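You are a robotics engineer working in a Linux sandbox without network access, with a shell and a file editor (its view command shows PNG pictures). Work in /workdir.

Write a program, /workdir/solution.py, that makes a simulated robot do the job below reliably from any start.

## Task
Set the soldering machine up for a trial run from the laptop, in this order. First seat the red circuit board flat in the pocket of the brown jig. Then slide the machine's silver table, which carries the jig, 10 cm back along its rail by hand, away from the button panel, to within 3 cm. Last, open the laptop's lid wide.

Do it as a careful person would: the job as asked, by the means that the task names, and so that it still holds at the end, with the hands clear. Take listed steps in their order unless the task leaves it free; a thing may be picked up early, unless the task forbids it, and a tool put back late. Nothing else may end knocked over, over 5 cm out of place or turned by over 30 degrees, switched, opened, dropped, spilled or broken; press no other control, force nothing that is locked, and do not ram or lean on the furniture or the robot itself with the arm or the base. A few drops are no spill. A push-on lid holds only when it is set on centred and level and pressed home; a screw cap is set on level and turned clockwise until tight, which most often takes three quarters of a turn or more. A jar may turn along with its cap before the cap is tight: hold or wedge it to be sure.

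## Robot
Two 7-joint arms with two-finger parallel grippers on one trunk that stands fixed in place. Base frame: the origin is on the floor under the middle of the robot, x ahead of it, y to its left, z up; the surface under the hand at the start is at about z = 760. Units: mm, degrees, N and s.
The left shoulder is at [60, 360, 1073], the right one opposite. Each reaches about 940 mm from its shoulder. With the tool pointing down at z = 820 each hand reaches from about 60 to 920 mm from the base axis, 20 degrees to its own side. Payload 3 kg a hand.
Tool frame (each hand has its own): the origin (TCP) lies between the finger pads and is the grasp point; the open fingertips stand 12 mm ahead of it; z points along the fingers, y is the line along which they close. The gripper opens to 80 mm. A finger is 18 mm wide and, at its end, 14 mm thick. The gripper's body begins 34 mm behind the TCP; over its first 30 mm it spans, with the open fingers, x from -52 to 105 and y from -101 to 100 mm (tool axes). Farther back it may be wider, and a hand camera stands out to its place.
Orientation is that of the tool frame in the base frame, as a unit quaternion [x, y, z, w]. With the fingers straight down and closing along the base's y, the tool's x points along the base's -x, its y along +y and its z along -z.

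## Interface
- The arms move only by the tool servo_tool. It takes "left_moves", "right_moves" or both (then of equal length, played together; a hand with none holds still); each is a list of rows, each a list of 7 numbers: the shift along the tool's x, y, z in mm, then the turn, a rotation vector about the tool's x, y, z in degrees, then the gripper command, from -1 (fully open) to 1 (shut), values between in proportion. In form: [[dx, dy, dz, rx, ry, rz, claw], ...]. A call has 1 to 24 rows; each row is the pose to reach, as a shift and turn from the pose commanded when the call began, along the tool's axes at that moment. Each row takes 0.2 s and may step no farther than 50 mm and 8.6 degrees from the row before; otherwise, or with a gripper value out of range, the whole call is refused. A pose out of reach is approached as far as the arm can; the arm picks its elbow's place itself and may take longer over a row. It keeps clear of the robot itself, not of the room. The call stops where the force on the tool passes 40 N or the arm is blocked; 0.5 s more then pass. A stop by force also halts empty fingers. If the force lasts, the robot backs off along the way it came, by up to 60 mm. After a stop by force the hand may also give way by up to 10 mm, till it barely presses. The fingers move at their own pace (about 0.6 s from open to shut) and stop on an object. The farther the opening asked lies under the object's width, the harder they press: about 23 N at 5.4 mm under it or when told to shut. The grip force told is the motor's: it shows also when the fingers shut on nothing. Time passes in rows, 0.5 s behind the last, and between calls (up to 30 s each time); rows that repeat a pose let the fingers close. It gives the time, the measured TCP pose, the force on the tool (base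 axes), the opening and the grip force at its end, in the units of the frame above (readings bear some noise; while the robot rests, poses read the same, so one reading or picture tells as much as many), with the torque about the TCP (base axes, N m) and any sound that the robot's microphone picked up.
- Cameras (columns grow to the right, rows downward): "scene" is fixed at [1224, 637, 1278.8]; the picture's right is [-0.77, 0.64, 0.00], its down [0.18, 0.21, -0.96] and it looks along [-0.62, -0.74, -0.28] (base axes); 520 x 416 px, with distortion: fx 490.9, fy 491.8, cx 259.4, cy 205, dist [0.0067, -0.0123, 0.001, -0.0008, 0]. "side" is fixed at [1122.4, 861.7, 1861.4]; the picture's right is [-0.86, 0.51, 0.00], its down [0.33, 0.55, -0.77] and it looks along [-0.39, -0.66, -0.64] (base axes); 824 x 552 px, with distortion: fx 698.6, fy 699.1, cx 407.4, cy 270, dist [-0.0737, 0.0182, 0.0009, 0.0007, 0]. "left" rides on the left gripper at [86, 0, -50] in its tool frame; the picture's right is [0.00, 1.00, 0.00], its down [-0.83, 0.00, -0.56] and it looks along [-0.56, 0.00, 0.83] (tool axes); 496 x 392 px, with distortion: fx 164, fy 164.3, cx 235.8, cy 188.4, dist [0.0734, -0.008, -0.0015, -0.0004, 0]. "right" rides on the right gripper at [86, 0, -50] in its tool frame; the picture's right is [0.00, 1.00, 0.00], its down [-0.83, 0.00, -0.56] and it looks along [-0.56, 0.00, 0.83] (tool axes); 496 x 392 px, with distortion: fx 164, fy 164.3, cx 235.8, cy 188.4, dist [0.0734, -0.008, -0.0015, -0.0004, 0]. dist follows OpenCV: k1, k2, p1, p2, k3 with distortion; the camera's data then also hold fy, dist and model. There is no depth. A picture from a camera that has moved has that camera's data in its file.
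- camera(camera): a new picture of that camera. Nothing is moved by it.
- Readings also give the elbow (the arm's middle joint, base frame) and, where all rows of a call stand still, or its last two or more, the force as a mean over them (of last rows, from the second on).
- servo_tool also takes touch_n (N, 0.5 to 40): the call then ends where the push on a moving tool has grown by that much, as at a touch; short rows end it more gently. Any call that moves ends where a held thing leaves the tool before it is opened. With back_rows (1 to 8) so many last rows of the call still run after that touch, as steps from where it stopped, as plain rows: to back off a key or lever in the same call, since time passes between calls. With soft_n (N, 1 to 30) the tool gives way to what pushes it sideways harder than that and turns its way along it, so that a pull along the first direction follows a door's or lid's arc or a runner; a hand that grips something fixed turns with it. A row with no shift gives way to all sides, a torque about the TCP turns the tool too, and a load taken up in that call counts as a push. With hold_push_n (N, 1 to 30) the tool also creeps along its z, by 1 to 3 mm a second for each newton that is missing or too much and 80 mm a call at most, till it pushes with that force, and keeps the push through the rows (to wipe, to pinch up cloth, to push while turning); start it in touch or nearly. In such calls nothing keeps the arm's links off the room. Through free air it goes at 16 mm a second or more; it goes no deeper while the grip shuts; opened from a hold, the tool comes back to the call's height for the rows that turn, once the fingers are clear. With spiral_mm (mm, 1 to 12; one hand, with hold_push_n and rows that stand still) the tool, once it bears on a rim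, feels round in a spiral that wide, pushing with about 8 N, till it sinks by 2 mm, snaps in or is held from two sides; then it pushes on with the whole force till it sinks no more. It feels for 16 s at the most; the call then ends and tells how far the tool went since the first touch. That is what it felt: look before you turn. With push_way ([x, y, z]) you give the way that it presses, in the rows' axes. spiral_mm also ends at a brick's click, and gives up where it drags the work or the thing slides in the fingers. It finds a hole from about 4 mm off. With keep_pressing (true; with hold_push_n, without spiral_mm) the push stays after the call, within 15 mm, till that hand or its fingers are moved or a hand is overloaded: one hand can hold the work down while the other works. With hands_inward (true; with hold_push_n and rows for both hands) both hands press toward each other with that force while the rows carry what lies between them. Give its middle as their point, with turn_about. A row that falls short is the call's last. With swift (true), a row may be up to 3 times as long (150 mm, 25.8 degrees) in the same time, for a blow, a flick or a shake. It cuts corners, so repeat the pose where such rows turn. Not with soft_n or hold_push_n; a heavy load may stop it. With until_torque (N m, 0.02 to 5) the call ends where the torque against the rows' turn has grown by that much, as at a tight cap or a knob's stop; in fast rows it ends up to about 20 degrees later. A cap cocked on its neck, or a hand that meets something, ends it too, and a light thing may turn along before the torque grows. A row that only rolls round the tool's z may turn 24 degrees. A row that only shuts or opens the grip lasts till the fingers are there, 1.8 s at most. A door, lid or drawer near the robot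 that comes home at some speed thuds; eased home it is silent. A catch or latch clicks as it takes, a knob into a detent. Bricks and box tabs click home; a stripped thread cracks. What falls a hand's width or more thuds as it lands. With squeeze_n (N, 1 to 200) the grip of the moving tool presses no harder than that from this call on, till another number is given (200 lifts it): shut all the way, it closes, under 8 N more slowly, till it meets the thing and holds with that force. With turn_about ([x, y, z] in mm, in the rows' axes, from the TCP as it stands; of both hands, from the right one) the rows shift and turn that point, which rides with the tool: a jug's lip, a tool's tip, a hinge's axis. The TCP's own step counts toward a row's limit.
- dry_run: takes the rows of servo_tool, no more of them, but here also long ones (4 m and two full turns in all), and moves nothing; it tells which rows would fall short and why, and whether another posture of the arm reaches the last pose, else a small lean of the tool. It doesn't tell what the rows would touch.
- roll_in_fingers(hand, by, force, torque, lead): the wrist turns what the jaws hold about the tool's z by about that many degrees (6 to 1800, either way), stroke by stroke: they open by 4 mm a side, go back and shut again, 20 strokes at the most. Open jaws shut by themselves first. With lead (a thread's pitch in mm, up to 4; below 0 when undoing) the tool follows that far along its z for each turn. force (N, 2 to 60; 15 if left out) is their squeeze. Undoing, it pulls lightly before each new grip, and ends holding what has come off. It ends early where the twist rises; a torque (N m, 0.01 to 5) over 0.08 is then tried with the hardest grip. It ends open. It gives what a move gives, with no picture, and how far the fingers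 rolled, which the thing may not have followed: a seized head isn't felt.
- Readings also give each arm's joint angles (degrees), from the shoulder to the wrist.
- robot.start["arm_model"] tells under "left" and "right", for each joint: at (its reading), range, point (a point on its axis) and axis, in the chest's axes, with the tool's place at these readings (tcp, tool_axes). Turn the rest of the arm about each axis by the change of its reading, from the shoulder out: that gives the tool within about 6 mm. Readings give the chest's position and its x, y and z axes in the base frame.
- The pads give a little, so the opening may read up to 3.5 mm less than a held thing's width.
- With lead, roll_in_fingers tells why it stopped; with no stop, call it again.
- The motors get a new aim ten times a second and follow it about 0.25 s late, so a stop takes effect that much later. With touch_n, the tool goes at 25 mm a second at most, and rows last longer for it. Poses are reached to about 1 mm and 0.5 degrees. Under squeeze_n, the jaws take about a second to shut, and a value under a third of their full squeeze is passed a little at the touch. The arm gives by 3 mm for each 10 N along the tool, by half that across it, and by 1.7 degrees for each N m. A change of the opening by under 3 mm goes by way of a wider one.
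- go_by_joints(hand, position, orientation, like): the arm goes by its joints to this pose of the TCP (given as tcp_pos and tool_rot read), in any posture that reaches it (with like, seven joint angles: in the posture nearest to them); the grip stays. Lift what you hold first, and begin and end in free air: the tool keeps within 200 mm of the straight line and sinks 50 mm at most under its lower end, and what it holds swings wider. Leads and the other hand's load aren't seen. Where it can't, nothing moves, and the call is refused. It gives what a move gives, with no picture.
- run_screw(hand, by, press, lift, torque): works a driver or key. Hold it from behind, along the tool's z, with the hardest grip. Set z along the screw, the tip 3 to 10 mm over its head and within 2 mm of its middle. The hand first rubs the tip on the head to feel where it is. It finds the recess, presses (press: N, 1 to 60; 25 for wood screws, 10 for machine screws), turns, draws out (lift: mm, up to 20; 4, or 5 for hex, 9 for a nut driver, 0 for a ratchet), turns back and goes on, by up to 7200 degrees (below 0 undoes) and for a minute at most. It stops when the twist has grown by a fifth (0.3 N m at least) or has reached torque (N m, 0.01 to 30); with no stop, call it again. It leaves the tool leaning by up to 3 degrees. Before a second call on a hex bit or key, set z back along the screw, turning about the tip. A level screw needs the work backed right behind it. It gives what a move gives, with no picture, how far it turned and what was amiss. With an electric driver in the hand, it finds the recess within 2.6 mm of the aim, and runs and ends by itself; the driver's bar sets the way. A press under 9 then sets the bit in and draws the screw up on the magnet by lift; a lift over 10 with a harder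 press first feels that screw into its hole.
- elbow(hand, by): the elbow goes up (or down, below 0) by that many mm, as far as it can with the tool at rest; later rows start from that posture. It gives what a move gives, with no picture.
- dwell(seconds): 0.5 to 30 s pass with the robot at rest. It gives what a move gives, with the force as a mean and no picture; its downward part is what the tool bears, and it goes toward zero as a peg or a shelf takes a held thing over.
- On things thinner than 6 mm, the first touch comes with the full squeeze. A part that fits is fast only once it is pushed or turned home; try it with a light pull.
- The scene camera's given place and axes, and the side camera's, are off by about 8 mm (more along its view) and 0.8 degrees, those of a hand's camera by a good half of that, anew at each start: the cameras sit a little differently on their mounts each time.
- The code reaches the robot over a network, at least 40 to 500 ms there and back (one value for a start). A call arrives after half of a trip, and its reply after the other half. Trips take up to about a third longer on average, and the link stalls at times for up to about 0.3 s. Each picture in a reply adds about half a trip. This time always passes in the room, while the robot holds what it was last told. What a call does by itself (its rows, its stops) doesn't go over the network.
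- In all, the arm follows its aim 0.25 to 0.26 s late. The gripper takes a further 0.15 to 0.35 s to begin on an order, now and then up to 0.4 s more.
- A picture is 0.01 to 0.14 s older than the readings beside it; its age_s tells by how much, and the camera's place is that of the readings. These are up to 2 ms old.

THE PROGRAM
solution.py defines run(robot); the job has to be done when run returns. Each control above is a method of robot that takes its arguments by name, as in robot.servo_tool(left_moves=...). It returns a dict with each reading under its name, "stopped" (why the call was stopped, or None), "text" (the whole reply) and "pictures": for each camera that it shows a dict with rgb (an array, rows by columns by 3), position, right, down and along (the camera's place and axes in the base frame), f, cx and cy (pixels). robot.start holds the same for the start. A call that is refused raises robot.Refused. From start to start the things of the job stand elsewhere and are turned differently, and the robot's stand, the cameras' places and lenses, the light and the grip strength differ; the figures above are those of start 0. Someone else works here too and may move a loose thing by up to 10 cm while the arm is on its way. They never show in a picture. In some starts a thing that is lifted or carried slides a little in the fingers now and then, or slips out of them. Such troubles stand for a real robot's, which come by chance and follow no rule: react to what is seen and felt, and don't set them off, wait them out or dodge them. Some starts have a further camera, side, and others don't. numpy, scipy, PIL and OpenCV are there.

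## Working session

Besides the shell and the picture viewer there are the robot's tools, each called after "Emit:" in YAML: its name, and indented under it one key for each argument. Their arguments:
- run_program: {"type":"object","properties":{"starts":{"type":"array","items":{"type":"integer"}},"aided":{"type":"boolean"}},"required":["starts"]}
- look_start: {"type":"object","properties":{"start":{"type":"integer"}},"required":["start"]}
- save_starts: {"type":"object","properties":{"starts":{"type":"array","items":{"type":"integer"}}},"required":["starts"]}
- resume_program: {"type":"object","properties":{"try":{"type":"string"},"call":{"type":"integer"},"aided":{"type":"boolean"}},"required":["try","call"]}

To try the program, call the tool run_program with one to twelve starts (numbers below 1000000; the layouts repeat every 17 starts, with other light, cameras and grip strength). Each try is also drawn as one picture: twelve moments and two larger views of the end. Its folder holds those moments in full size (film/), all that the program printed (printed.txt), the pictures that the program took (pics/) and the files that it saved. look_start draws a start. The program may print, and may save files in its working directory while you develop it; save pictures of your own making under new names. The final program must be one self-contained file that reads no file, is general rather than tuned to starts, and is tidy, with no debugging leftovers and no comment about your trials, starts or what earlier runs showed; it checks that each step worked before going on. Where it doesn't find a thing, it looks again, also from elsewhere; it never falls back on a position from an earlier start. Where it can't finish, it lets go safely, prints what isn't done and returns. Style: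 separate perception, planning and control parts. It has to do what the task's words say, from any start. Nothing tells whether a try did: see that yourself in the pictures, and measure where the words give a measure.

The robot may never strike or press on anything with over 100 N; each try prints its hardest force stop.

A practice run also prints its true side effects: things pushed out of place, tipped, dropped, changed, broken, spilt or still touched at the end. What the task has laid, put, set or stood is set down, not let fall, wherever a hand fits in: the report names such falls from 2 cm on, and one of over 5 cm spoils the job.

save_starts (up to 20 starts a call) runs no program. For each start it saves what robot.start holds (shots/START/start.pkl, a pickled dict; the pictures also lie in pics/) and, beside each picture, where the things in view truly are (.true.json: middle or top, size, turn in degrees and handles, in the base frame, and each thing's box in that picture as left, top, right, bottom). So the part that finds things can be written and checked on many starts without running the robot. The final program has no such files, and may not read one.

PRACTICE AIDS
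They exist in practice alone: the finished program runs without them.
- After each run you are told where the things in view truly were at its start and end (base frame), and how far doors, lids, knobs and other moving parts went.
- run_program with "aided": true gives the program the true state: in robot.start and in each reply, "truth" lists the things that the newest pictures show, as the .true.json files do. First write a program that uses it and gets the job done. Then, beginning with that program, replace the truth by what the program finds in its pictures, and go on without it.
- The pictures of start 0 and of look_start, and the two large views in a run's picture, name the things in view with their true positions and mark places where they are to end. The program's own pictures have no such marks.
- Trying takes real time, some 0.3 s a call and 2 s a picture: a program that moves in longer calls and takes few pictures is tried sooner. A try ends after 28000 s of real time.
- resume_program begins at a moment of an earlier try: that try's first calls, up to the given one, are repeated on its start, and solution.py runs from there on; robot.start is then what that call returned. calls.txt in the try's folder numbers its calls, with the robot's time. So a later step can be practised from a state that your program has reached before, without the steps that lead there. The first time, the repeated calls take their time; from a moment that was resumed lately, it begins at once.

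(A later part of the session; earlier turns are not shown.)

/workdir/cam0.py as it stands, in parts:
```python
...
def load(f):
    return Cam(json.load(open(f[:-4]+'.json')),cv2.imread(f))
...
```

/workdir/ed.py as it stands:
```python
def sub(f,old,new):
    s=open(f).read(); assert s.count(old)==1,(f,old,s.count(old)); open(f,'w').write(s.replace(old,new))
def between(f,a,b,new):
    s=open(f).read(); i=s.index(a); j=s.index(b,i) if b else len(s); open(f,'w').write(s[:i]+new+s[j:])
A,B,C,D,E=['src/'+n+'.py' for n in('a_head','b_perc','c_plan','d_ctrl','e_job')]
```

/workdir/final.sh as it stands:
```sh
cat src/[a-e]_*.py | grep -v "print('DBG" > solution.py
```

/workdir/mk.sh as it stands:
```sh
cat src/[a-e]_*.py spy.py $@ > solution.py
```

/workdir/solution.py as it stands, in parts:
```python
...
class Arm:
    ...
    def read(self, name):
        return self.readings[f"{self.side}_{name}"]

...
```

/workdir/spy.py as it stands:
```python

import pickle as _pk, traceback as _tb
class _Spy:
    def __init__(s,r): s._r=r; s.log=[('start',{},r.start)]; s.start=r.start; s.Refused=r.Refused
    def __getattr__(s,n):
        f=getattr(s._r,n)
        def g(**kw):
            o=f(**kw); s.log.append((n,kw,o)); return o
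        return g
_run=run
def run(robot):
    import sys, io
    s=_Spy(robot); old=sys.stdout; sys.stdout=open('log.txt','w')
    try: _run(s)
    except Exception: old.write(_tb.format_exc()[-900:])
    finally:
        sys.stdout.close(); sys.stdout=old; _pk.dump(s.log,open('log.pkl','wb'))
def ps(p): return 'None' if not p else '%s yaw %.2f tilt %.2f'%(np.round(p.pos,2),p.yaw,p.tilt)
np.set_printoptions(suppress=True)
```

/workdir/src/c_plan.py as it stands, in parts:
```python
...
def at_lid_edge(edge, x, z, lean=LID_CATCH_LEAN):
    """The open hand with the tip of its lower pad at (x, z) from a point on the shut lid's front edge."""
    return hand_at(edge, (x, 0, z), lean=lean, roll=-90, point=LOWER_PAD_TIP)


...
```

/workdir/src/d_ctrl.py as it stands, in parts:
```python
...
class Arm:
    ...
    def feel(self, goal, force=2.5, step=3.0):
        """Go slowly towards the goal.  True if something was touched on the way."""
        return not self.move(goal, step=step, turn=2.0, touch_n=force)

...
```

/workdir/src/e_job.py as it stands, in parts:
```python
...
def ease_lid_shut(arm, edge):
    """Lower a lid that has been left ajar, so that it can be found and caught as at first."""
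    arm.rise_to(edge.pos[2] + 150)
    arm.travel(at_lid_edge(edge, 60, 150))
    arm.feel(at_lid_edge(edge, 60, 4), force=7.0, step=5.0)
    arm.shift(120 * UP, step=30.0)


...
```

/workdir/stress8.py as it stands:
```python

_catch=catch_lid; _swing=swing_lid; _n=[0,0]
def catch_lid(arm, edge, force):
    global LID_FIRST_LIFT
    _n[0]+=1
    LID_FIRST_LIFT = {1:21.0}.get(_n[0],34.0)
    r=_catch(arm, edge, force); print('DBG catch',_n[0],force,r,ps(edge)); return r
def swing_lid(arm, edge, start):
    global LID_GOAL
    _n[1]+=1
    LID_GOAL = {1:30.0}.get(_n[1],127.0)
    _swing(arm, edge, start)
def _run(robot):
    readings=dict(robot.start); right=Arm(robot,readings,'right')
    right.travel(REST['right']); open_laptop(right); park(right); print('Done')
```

```bash
cd /workdir && for s in 240 233 236; do echo == $s; grep -E "catch|angle|blocked|Done" runs/040_start$s/log.txt | cut -c1-110; done; python3 - <<'E'
import pickle,glob,numpy as np
np.set_printoptions(suppress=True,precision=1,linewidth=200)
for d in sorted(glob.glob('runs/040_start*/log.pkl')):
    log=pickle.load(open(d,'rb'))
    for k,(nm,kw,o) in enumerate(log):
        if 'right_moves' in kw and kw.get('hold_push_n') and len(kw['right_moves'])==18:
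            a,b=log[k-1][2],o
            dp=np.array(b['right_tcp_pos'])-a['right_tcp_pos']
            print(d[5:-8],k,'dxy %.1f dz %.1f'%(np.hypot(*dp[:2]),dp[2]),'z0',a['right_tcp_pos'][2],np.array(a['right_contact_force']),np.array(b['right_contact_force']))
        if kw.get('touch_n')==7.0: print('  shut',k,o['right_tcp_pos'],o['right_contact_force'],(o['stopped'] or '')[:30],[l for l in o['text'].split('\n') if 'sound' in l or 'thud' in l])
E
```

```text
== 240
DBG blocked [ 5.21368473  0.05694887 -0.39560381]
DBG catch 1 11.0 False [ 675.8  -424.85  796.13] yaw -20.64 tilt 0.00
DBG catch 2 12.0 True [ 676.   -424.94  796.31] yaw -20.65 tilt 0.00
DBG angle None [ 901.69 -403.12  791.31] yaw -20.65 tilt 0.00
DBG angle None [ 901.69 -403.12  791.31] yaw -20.65 tilt 0.00
DBG catch 3 13.0 True [ 675.9  -424.81  796.34] yaw -20.64 tilt 0.00
DBG angle 129 [ 901.59 -402.97  791.34] yaw -20.64 tilt 0.00
Done
== 233
DBG blocked [5.93720147 0.87823988 0.15050463]
DBG catch 1 11.0 False [ 674.84 -277.37  796.2 ] yaw -20.51 tilt 0.00
DBG catch 2 12.0 True [ 675.01 -277.87  796.37] yaw -20.44 tilt 0.00
DBG angle None [ 900.62 -255.23  791.37] yaw -20.44 tilt 0.00
DBG angle None [ 900.62 -255.23  791.37] yaw -20.44 tilt 0.00
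DBG catch 3 13.0 True [ 674.94 -278.    796.18] yaw -20.29 tilt 0.00
DBG angle 131 [ 900.49 -254.79  791.18] yaw -20.29 tilt 0.00
Done
== 236
DBG blocked [ 6.74799404  0.7062928  -1.32578927]
DBG catch 1 11.0 False [ 675.98 -324.11  796.3 ] yaw -19.76 tilt 0.00
DBG catch 2 12.0 True [ 676.22 -323.92  796.2 ] yaw -19.71 tilt 0.00
DBG angle None [ 901.52 -298.4   791.2 ] yaw -19.71 tilt 0.00
DBG angle None [ 901.52 -298.4   791.2 ] yaw -19.71 tilt 0.00
DBG catch 3 13.0 True [ 676.29 -324.23  796.44] yaw -19.74 tilt 0.00
DBG angle 130 [ 901.6  -298.85  791.44] yaw -19.74 tilt 0.00
Done
040_start233 14 dxy 0.6 dz 19.4 z0 809.7 [-10.3   2.7   1.4] [-9.1  3.9 -3. ]
  shut 21 [762.8, -309.0, 850.0] [-0.2, 0.2, 0.3]  []
  shut 22 [763.1, -309.5, 821.4] [-1.8, 1.3, 2.0]  ['heard: thud']
040_start233 40 dxy 2.0 dz 31.8 z0 810.0 [-9.6  1.8  0.7] [-10.5   4.2  -1.6]
  shut 51 [764.3, -311.1, 851.4] [-0.1, 0.1, -0.1]  []
  shut 52 [764.3, -311.6, 821.8] [-0.5, 0.4, 0.8]  ['heard: thud']
040_start233 66 dxy 2.1 dz 31.4 z0 811.0 [-12.1   3.6   0.8] [-11.7   3.8  -2.1]
040_start236 14 dxy 0.5 dz 19.7 z0 809.7 [-8.6  2.8  1.7] [-9.2  2.9 -2.1]
  shut 22 [766.6, -354.0, 848.3] [0.2, 0.5, 0.9]  []
  shut 23 [765.4, -352.6, 823.2] [0.2, -0.4, -0.6]  ['heard: thud']
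040_start236 37 dxy 2.3 dz 32.1 z0 810.7 [-11.6   1.5   1.9] [-10.4   1.   -1.9]
  shut 48 [767.7, -356.3, 850.6] [1.3, -0.3, 0.6]  []
  shut 49 [768.2, -355.6, 823.3] [-0.2, -0.5, -0.9]  ['heard: thud']
040_start236 63 dxy 2.0 dz 32.2 z0 809.6 [-11.5   2.2   1.3] [-9.1  4.5 -1.8]
040_start240 14 dxy 0.9 dz 18.1 z0 811.1 [-10.    3.9   2. ] [-8.   4.7 -2.8]
  shut 21 [765.5, -457.9, 851.8] [-0.3, -0.1, 0.4]  []
  shut 22 [765.7, -458.2, 822.6] [1.2, -0.2, 0.5]  ['heard: thud']
040_start240 36 dxy 2.4 dz 32.5 z0 810.6 [-9.8  3.5  1.4] [-9.9  3.6 -0.5]
  shut 47 [765.5, -457.8, 852.3] [-0.4, 0.5, 0.4]  []
  shut 48 [766.3, -457.8, 822.6] [-0.4, 0.3, -0.3]  ['heard: thud']
040_start240 62 dxy 2.0 dz 32.1 z0 810.4 [-12.3   5.3   2.2] [-8.5  3.4 -2.3]
```

View /workdir/runs/040_start233/film.png

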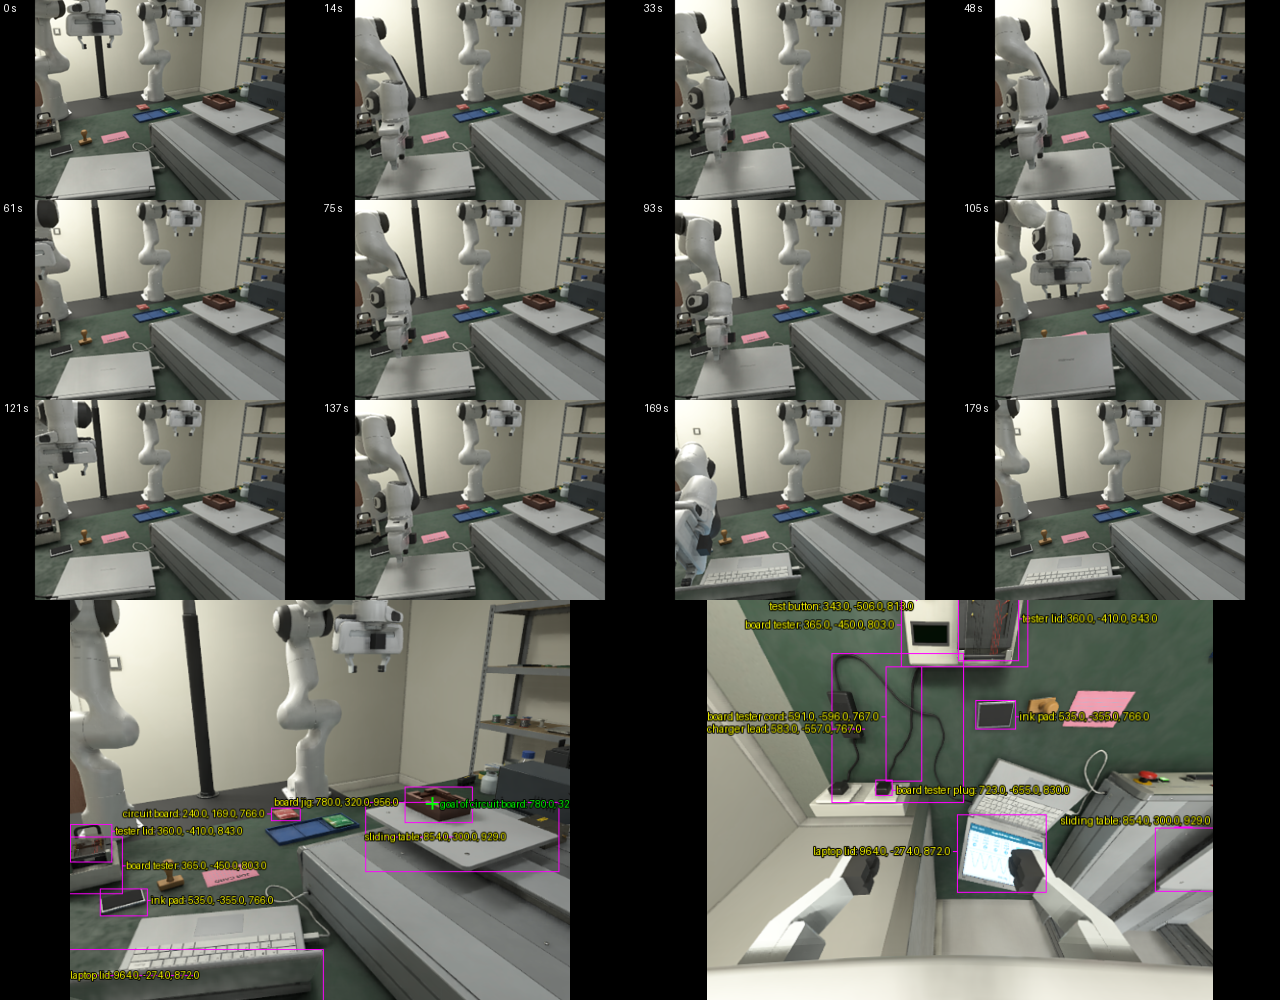

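```bash
cd /workdir && python3 - <<'EOF'
from ed import *
sub(E,'''    arm.feel(at_lid_edge(edge, 60, 4), force=7.0, step=5.0)
''','''    for height, step in ((16, 5.0), (4, 1.0)):
        arm.feel(at_lid_edge(edge, 60, height), force=7.0, step=step)
''')
EOF
sh mk.sh stress8.py
```

```text
(no output)
```

Emit:
run_program:
  starts: [237,235]
  aided: true

```text
start 237: the program ran to its end; ended at 167 s after 75 calls; force stops 0; side effects: none; picture: runs/041_start237/film.png
truly, at the start (base frame, mm): circuit board middle [293.0, -72.0, 766.0], turned -137.0 degrees; jig pocket top [780.0, 220.0, 960.0], turned -90.0 degrees; sliding table middle [854.0, 200.0, 929.0], slid to -0.0 (shut 0.0, open 380.0); laptop lid middle [802.0, -315.0, 791.0], turned to -0.0 degrees (shut 0.0, open 135.0); board jig middle [780.0, 220.0, 956.0], turned -90.0 degrees; rubber stamp middle [515.0, -350.0, 794.0], turned -85.0 degrees; blue in button middle [695.0, 187.0, 844.0], slid to -0.0 (shut 0.0, open 3.0); green cycle button middle [695.0, 162.0, 844.0], slid to -0.0 (shut 0.0, open 3.0); job card middle [530.0, -210.0, 761.0], turned -93.0 degrees
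truly, at the end (base frame, mm): circuit board middle [293.0, -72.0, 766.0], turned -137.0 degrees; jig pocket top [780.0, 220.0, 960.0], turned -90.0 degrees; sliding table middle [854.0, 200.0, 929.0], slid to -0.0 (shut 0.0, open 380.0); laptop lid middle [963.0, -374.0, 873.0], turned to 127.5 degrees (shut 0.0, open 135.0); board jig middle [780.0, 220.0, 956.0], turned -90.0 degrees; tester lid middle [360.0, -510.0, 843.0], turned to -0.0 degrees (shut 0.0, open 105.0); ink pad middle [535.0, -455.0, 766.0], turned -88.0 degrees; rubber stamp middle [515.0, -350.0, 794.0], turned -85.0 degrees; board tester middle [365.0, -550.0, 803.0], turned -90.0 degrees; green cycle button middle [695.0, 162.0, 844.0], slid to -0.0 (shut 0.0, open 3.0); test button middle [343.0, -606.0, 813.0], slid to -0.0 (shut 0.0, open 3.0); charger lead middle [583.0, -657.0, 767.0]
truly, parts that move: sliding table slides from 0 (shut) to 380 (open) mm: -0 at the start, -0 to -0 on the way, -0 at the end; laptop lid turns from 0 (shut) to 135 (open) degrees: -0 at the start, -0 to 127.5 on the way, 127.5 at the end; blue in button slides from 0 (shut) to 3 (open) mm: -0 at the start, -0 to -0 on the way, -0 at the end; green cycle button slides from 0 (shut) to 3 (open) mm: -0 at the start, -0 to -0 on the way, -0 at the end; tester lid turns from 0 (shut) to 105 (open) degrees: -0 at the start, -0 to -0 on the way, -0 at the end; test button slides from 0 (shut) to 3 (open) mm: -0 at the start, -0 to -0 on the way, -0 at the end; red emergency stop slides from 0 (shut) to 6 (open) mm: 0 at the start, 0 to 0 on the way, 0 at the end; table power switch turns from -12 (shut) to 12 (open) degrees: 12 at the start, 12 to 12 on the way, 12 at the end

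start 235: the program ran to its end; ended at 173 s after 76 calls; force stops 0; side effects: none; picture: runs/041_start235/film.png
truly, at the start (base frame, mm): circuit board middle [333.0, -163.0, 766.0], turned -78.0 degrees; jig pocket top [780.0, 170.0, 960.0], turned -90.0 degrees; sliding table middle [853.0, 150.0, 929.0], slid to -0.0 (shut 0.0, open 380.0); laptop lid middle [802.0, -365.0, 791.0], turned to -0.0 degrees (shut 0.0, open 135.0); board jig middle [780.0, 170.0, 956.0], turned -90.0 degrees; blue in button middle [694.0, 137.0, 844.0], slid to -0.0 (shut 0.0, open 3.0); green cycle button middle [694.0, 112.0, 844.0], slid to -0.0 (shut 0.0, open 3.0); circuit board middle [535.0, 99.0, 769.0], turned -91.0 degrees
truly, at the end (base frame, mm): circuit board middle [333.0, -163.0, 766.0], turned -78.0 degrees; jig pocket top [780.0, 170.0, 960.0], turned -90.0 degrees; sliding table middle [853.0, 150.0, 929.0], slid to -0.0 (shut 0.0, open 380.0); laptop lid middle [963.0, -424.0, 873.0], turned to 127.6 degrees (shut 0.0, open 135.0); board jig middle [780.0, 170.0, 956.0], turned -90.0 degrees; tester lid middle [361.0, -560.0, 843.0], turned to -0.0 degrees (shut 0.0, open 105.0); blue in button middle [694.0, 137.0, 844.0], slid to -0.0 (shut 0.0, open 3.0); green cycle button middle [694.0, 112.0, 844.0], slid to -0.0 (shut 0.0, open 3.0); rubber stamp middle [515.0, -400.0, 794.0], turned -85.0 degrees; ink pad middle [535.0, -505.0, 766.0], turned -88.0 degrees; white out button middle [694.0, 137.0, 812.0], slid to -0.0 (shut 0.0, open 3.0); yellow reset button middle [694.0, 111.0, 812.0], slid to -0.0 (shut 0.0, open 3.0); circuit board middle [535.0, 99.0, 769.0], turned -91.0 degrees; board tester middle [365.0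, -600.0, 803.0], turned -90.0 degrees
truly, parts that move: sliding table slides from 0 (shut) to 380 (open) mm: -0 at the start, -0 to -0 on the way, -0 at the end; laptop lid turns from 0 (shut) to 135 (open) degrees: -0 at the start, -0 to 127.6 on the way, 127.6 at the end; blue in button slides from 0 (shut) to 3 (open) mm: -0 at the start, -0 to -0 on the way, -0 at the end; green cycle button slides from 0 (shut) to 3 (open) mm: -0 at the start, -0 to -0 on the way, -0 at the end; tester lid turns from 0 (shut) to 105 (open) degrees: -0 at the start, -0 to -0 on the way, -0 at the end; red emergency stop slides from 0 (shut) to 6 (open) mm: 0 at the start, 0 to 0 on the way, 0 at the end; table power switch turns from -12 (shut) to 12 (open) degrees: 12 at the start, 12 to 12 on the way, 12 at the end; white out button slides from 0 (shut) to 3 (open) mm: -0 at the start, -0 to -0 on the way, -0 at the end
```

```bash
cd /workdir && for s in 237 235; do echo == $s; grep -E "catch|angle|blocked|Done" runs/041_start$s/log.txt | cut -c1-110; done; python3 - <<'E'
import pickle,glob,numpy as np
for d in sorted(glob.glob('runs/041_start*/log.pkl')):
    log=pickle.load(open(d,'rb'))
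    for k,(nm,kw,o) in enumerate(log):
        if kw.get('touch_n')==7.0: print('  shut',k,o['right_tcp_pos'],o['right_contact_force'],(o['stopped'] or '')[:30],[l for l in o['text'].split('\n') if 'heard' in l])
E
```

```text
== 237
DBG blocked [ 5.51846768 -0.87441066 -0.09341168]
DBG catch 1 11.0 False [ 676.32 -373.4   796.45] yaw -20.53 tilt 0.00
DBG catch 2 12.0 True [ 676.38 -373.66  796.34] yaw -20.45 tilt 0.00
DBG angle None [ 901.99 -351.04  791.34] yaw -20.45 tilt 0.00
DBG angle None [ 901.99 -351.04  791.34] yaw -20.45 tilt 0.00
DBG catch 3 13.0 True [ 676.31 -373.33  796.31] yaw -20.46 tilt 0.00
DBG angle 129 [ 901.93 -350.77  791.31] yaw -20.46 tilt 0.00
Done
== 235
DBG blocked [5.13758455 0.15265689 0.06239327]
DBG catch 1 11.0 False [ 674.4  -428.47  796.33] yaw -20.34 tilt 0.00
DBG catch 2 12.0 True [ 674.63 -428.64  796.29] yaw -20.24 tilt 0.00
DBG angle None [ 900.16 -405.21  791.29] yaw -20.24 tilt 0.00
DBG angle None [ 900.16 -405.21  791.29] yaw -20.24 tilt 0.00
DBG catch 3 13.0 True [ 674.39 -428.59  796.25] yaw -20.36 tilt 0.00
DBG angle 131 [ 899.96 -405.63  791.25] yaw -20.36 tilt 0.00
Done
  shut 21 [768.4, -463.9, 850.0] [-0.8, 0.5, 0.3]  []
  shut 22 [767.9, -463.5, 835.1] [0.1, 0.1, 1.1]  []
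  shut 23 [763.8, -462.0, 822.4] [0.1, 0.8, 0.7]  []
  shut 49 [763.7, -461.1, 847.4] [-0.2, 0.1, -0.3]  []
  shut 50 [764.6, -461.9, 833.4] [0.2, 0.3, -0.4]  []
  shut 51 [764.6, -461.7, 821.8] [0.9, -0.2, 1.6]  []
  shut 21 [764.4, -408.1, 849.1] [-0.3, -0.3, -0.3]  []
  shut 22 [765.4, -407.3, 835.5] [0.6, -0.3, 1.4]  []
  shut 23 [765.0, -407.8, 821.8] [0.5, -1.1, 0.7]  []
  shut 48 [767.1, -405.8, 850.4] [0.2, -0.4, 0.6]  []
  shut 49 [767.5, -406.1, 835.8] [0.0, 0.6, 1.4]  []
  shut 50 [765.4, -406.6, 822.5] [-1.0, 0.5, 0.0]  []
```

```bash
cd /workdir && sh final.sh && cp solution.py final_v4.py && cp -r src src_v4 && python3 - <<'E'
import ast,re
s=open('solution.py').read(); t=ast.parse(s)
print(len(s.split('\n')),'lines; longest',max(map(len,s.split('\n'))),'DBG' in s,'open(' in s,'truth' in s)
names=[n.name for n in ast.walk(t) if isinstance(n,(ast.FunctionDef,ast.ClassDef))]+[x.id for n in t.body if isinstance(n,ast.Assign) for x in n.targets if isinstance(x,ast.Name)]
print('unused',[n for n in names if len(re.findall(r'\b'+n+r'\b',s))<2])
E
diff final_v3.py solution.py
```

```text
1225 lines; longest 120 False False False
unused ['run', '__mul__']
492a493
> LID_CATCH_FORCES = (11.0, 12.0, 13.0, 13.0, 13.0)
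1171a1173,1181
> def ease_lid_shut(arm, edge):
>     """Lower a lid that has been left ajar, so that it can be found and caught as at first."""
>     arm.rise_to(edge.pos[2] + 150)
>     arm.travel(at_lid_edge(edge, 60, 150))
>     for height, step in ((16, 5.0), (4, 1.0)):
>         arm.feel(at_lid_edge(edge, 60, height), force=7.0, step=step)
>     arm.shift(120 * UP, step=30.0)
> 
> 
1175c1185
<     for force in (9.0, 11.0, 13.0, 13.0):
---
>     for force in LID_CATCH_FORCES:
1180a1191,1192
>             if edge:
>                 ease_lid_shut(arm, edge)
```

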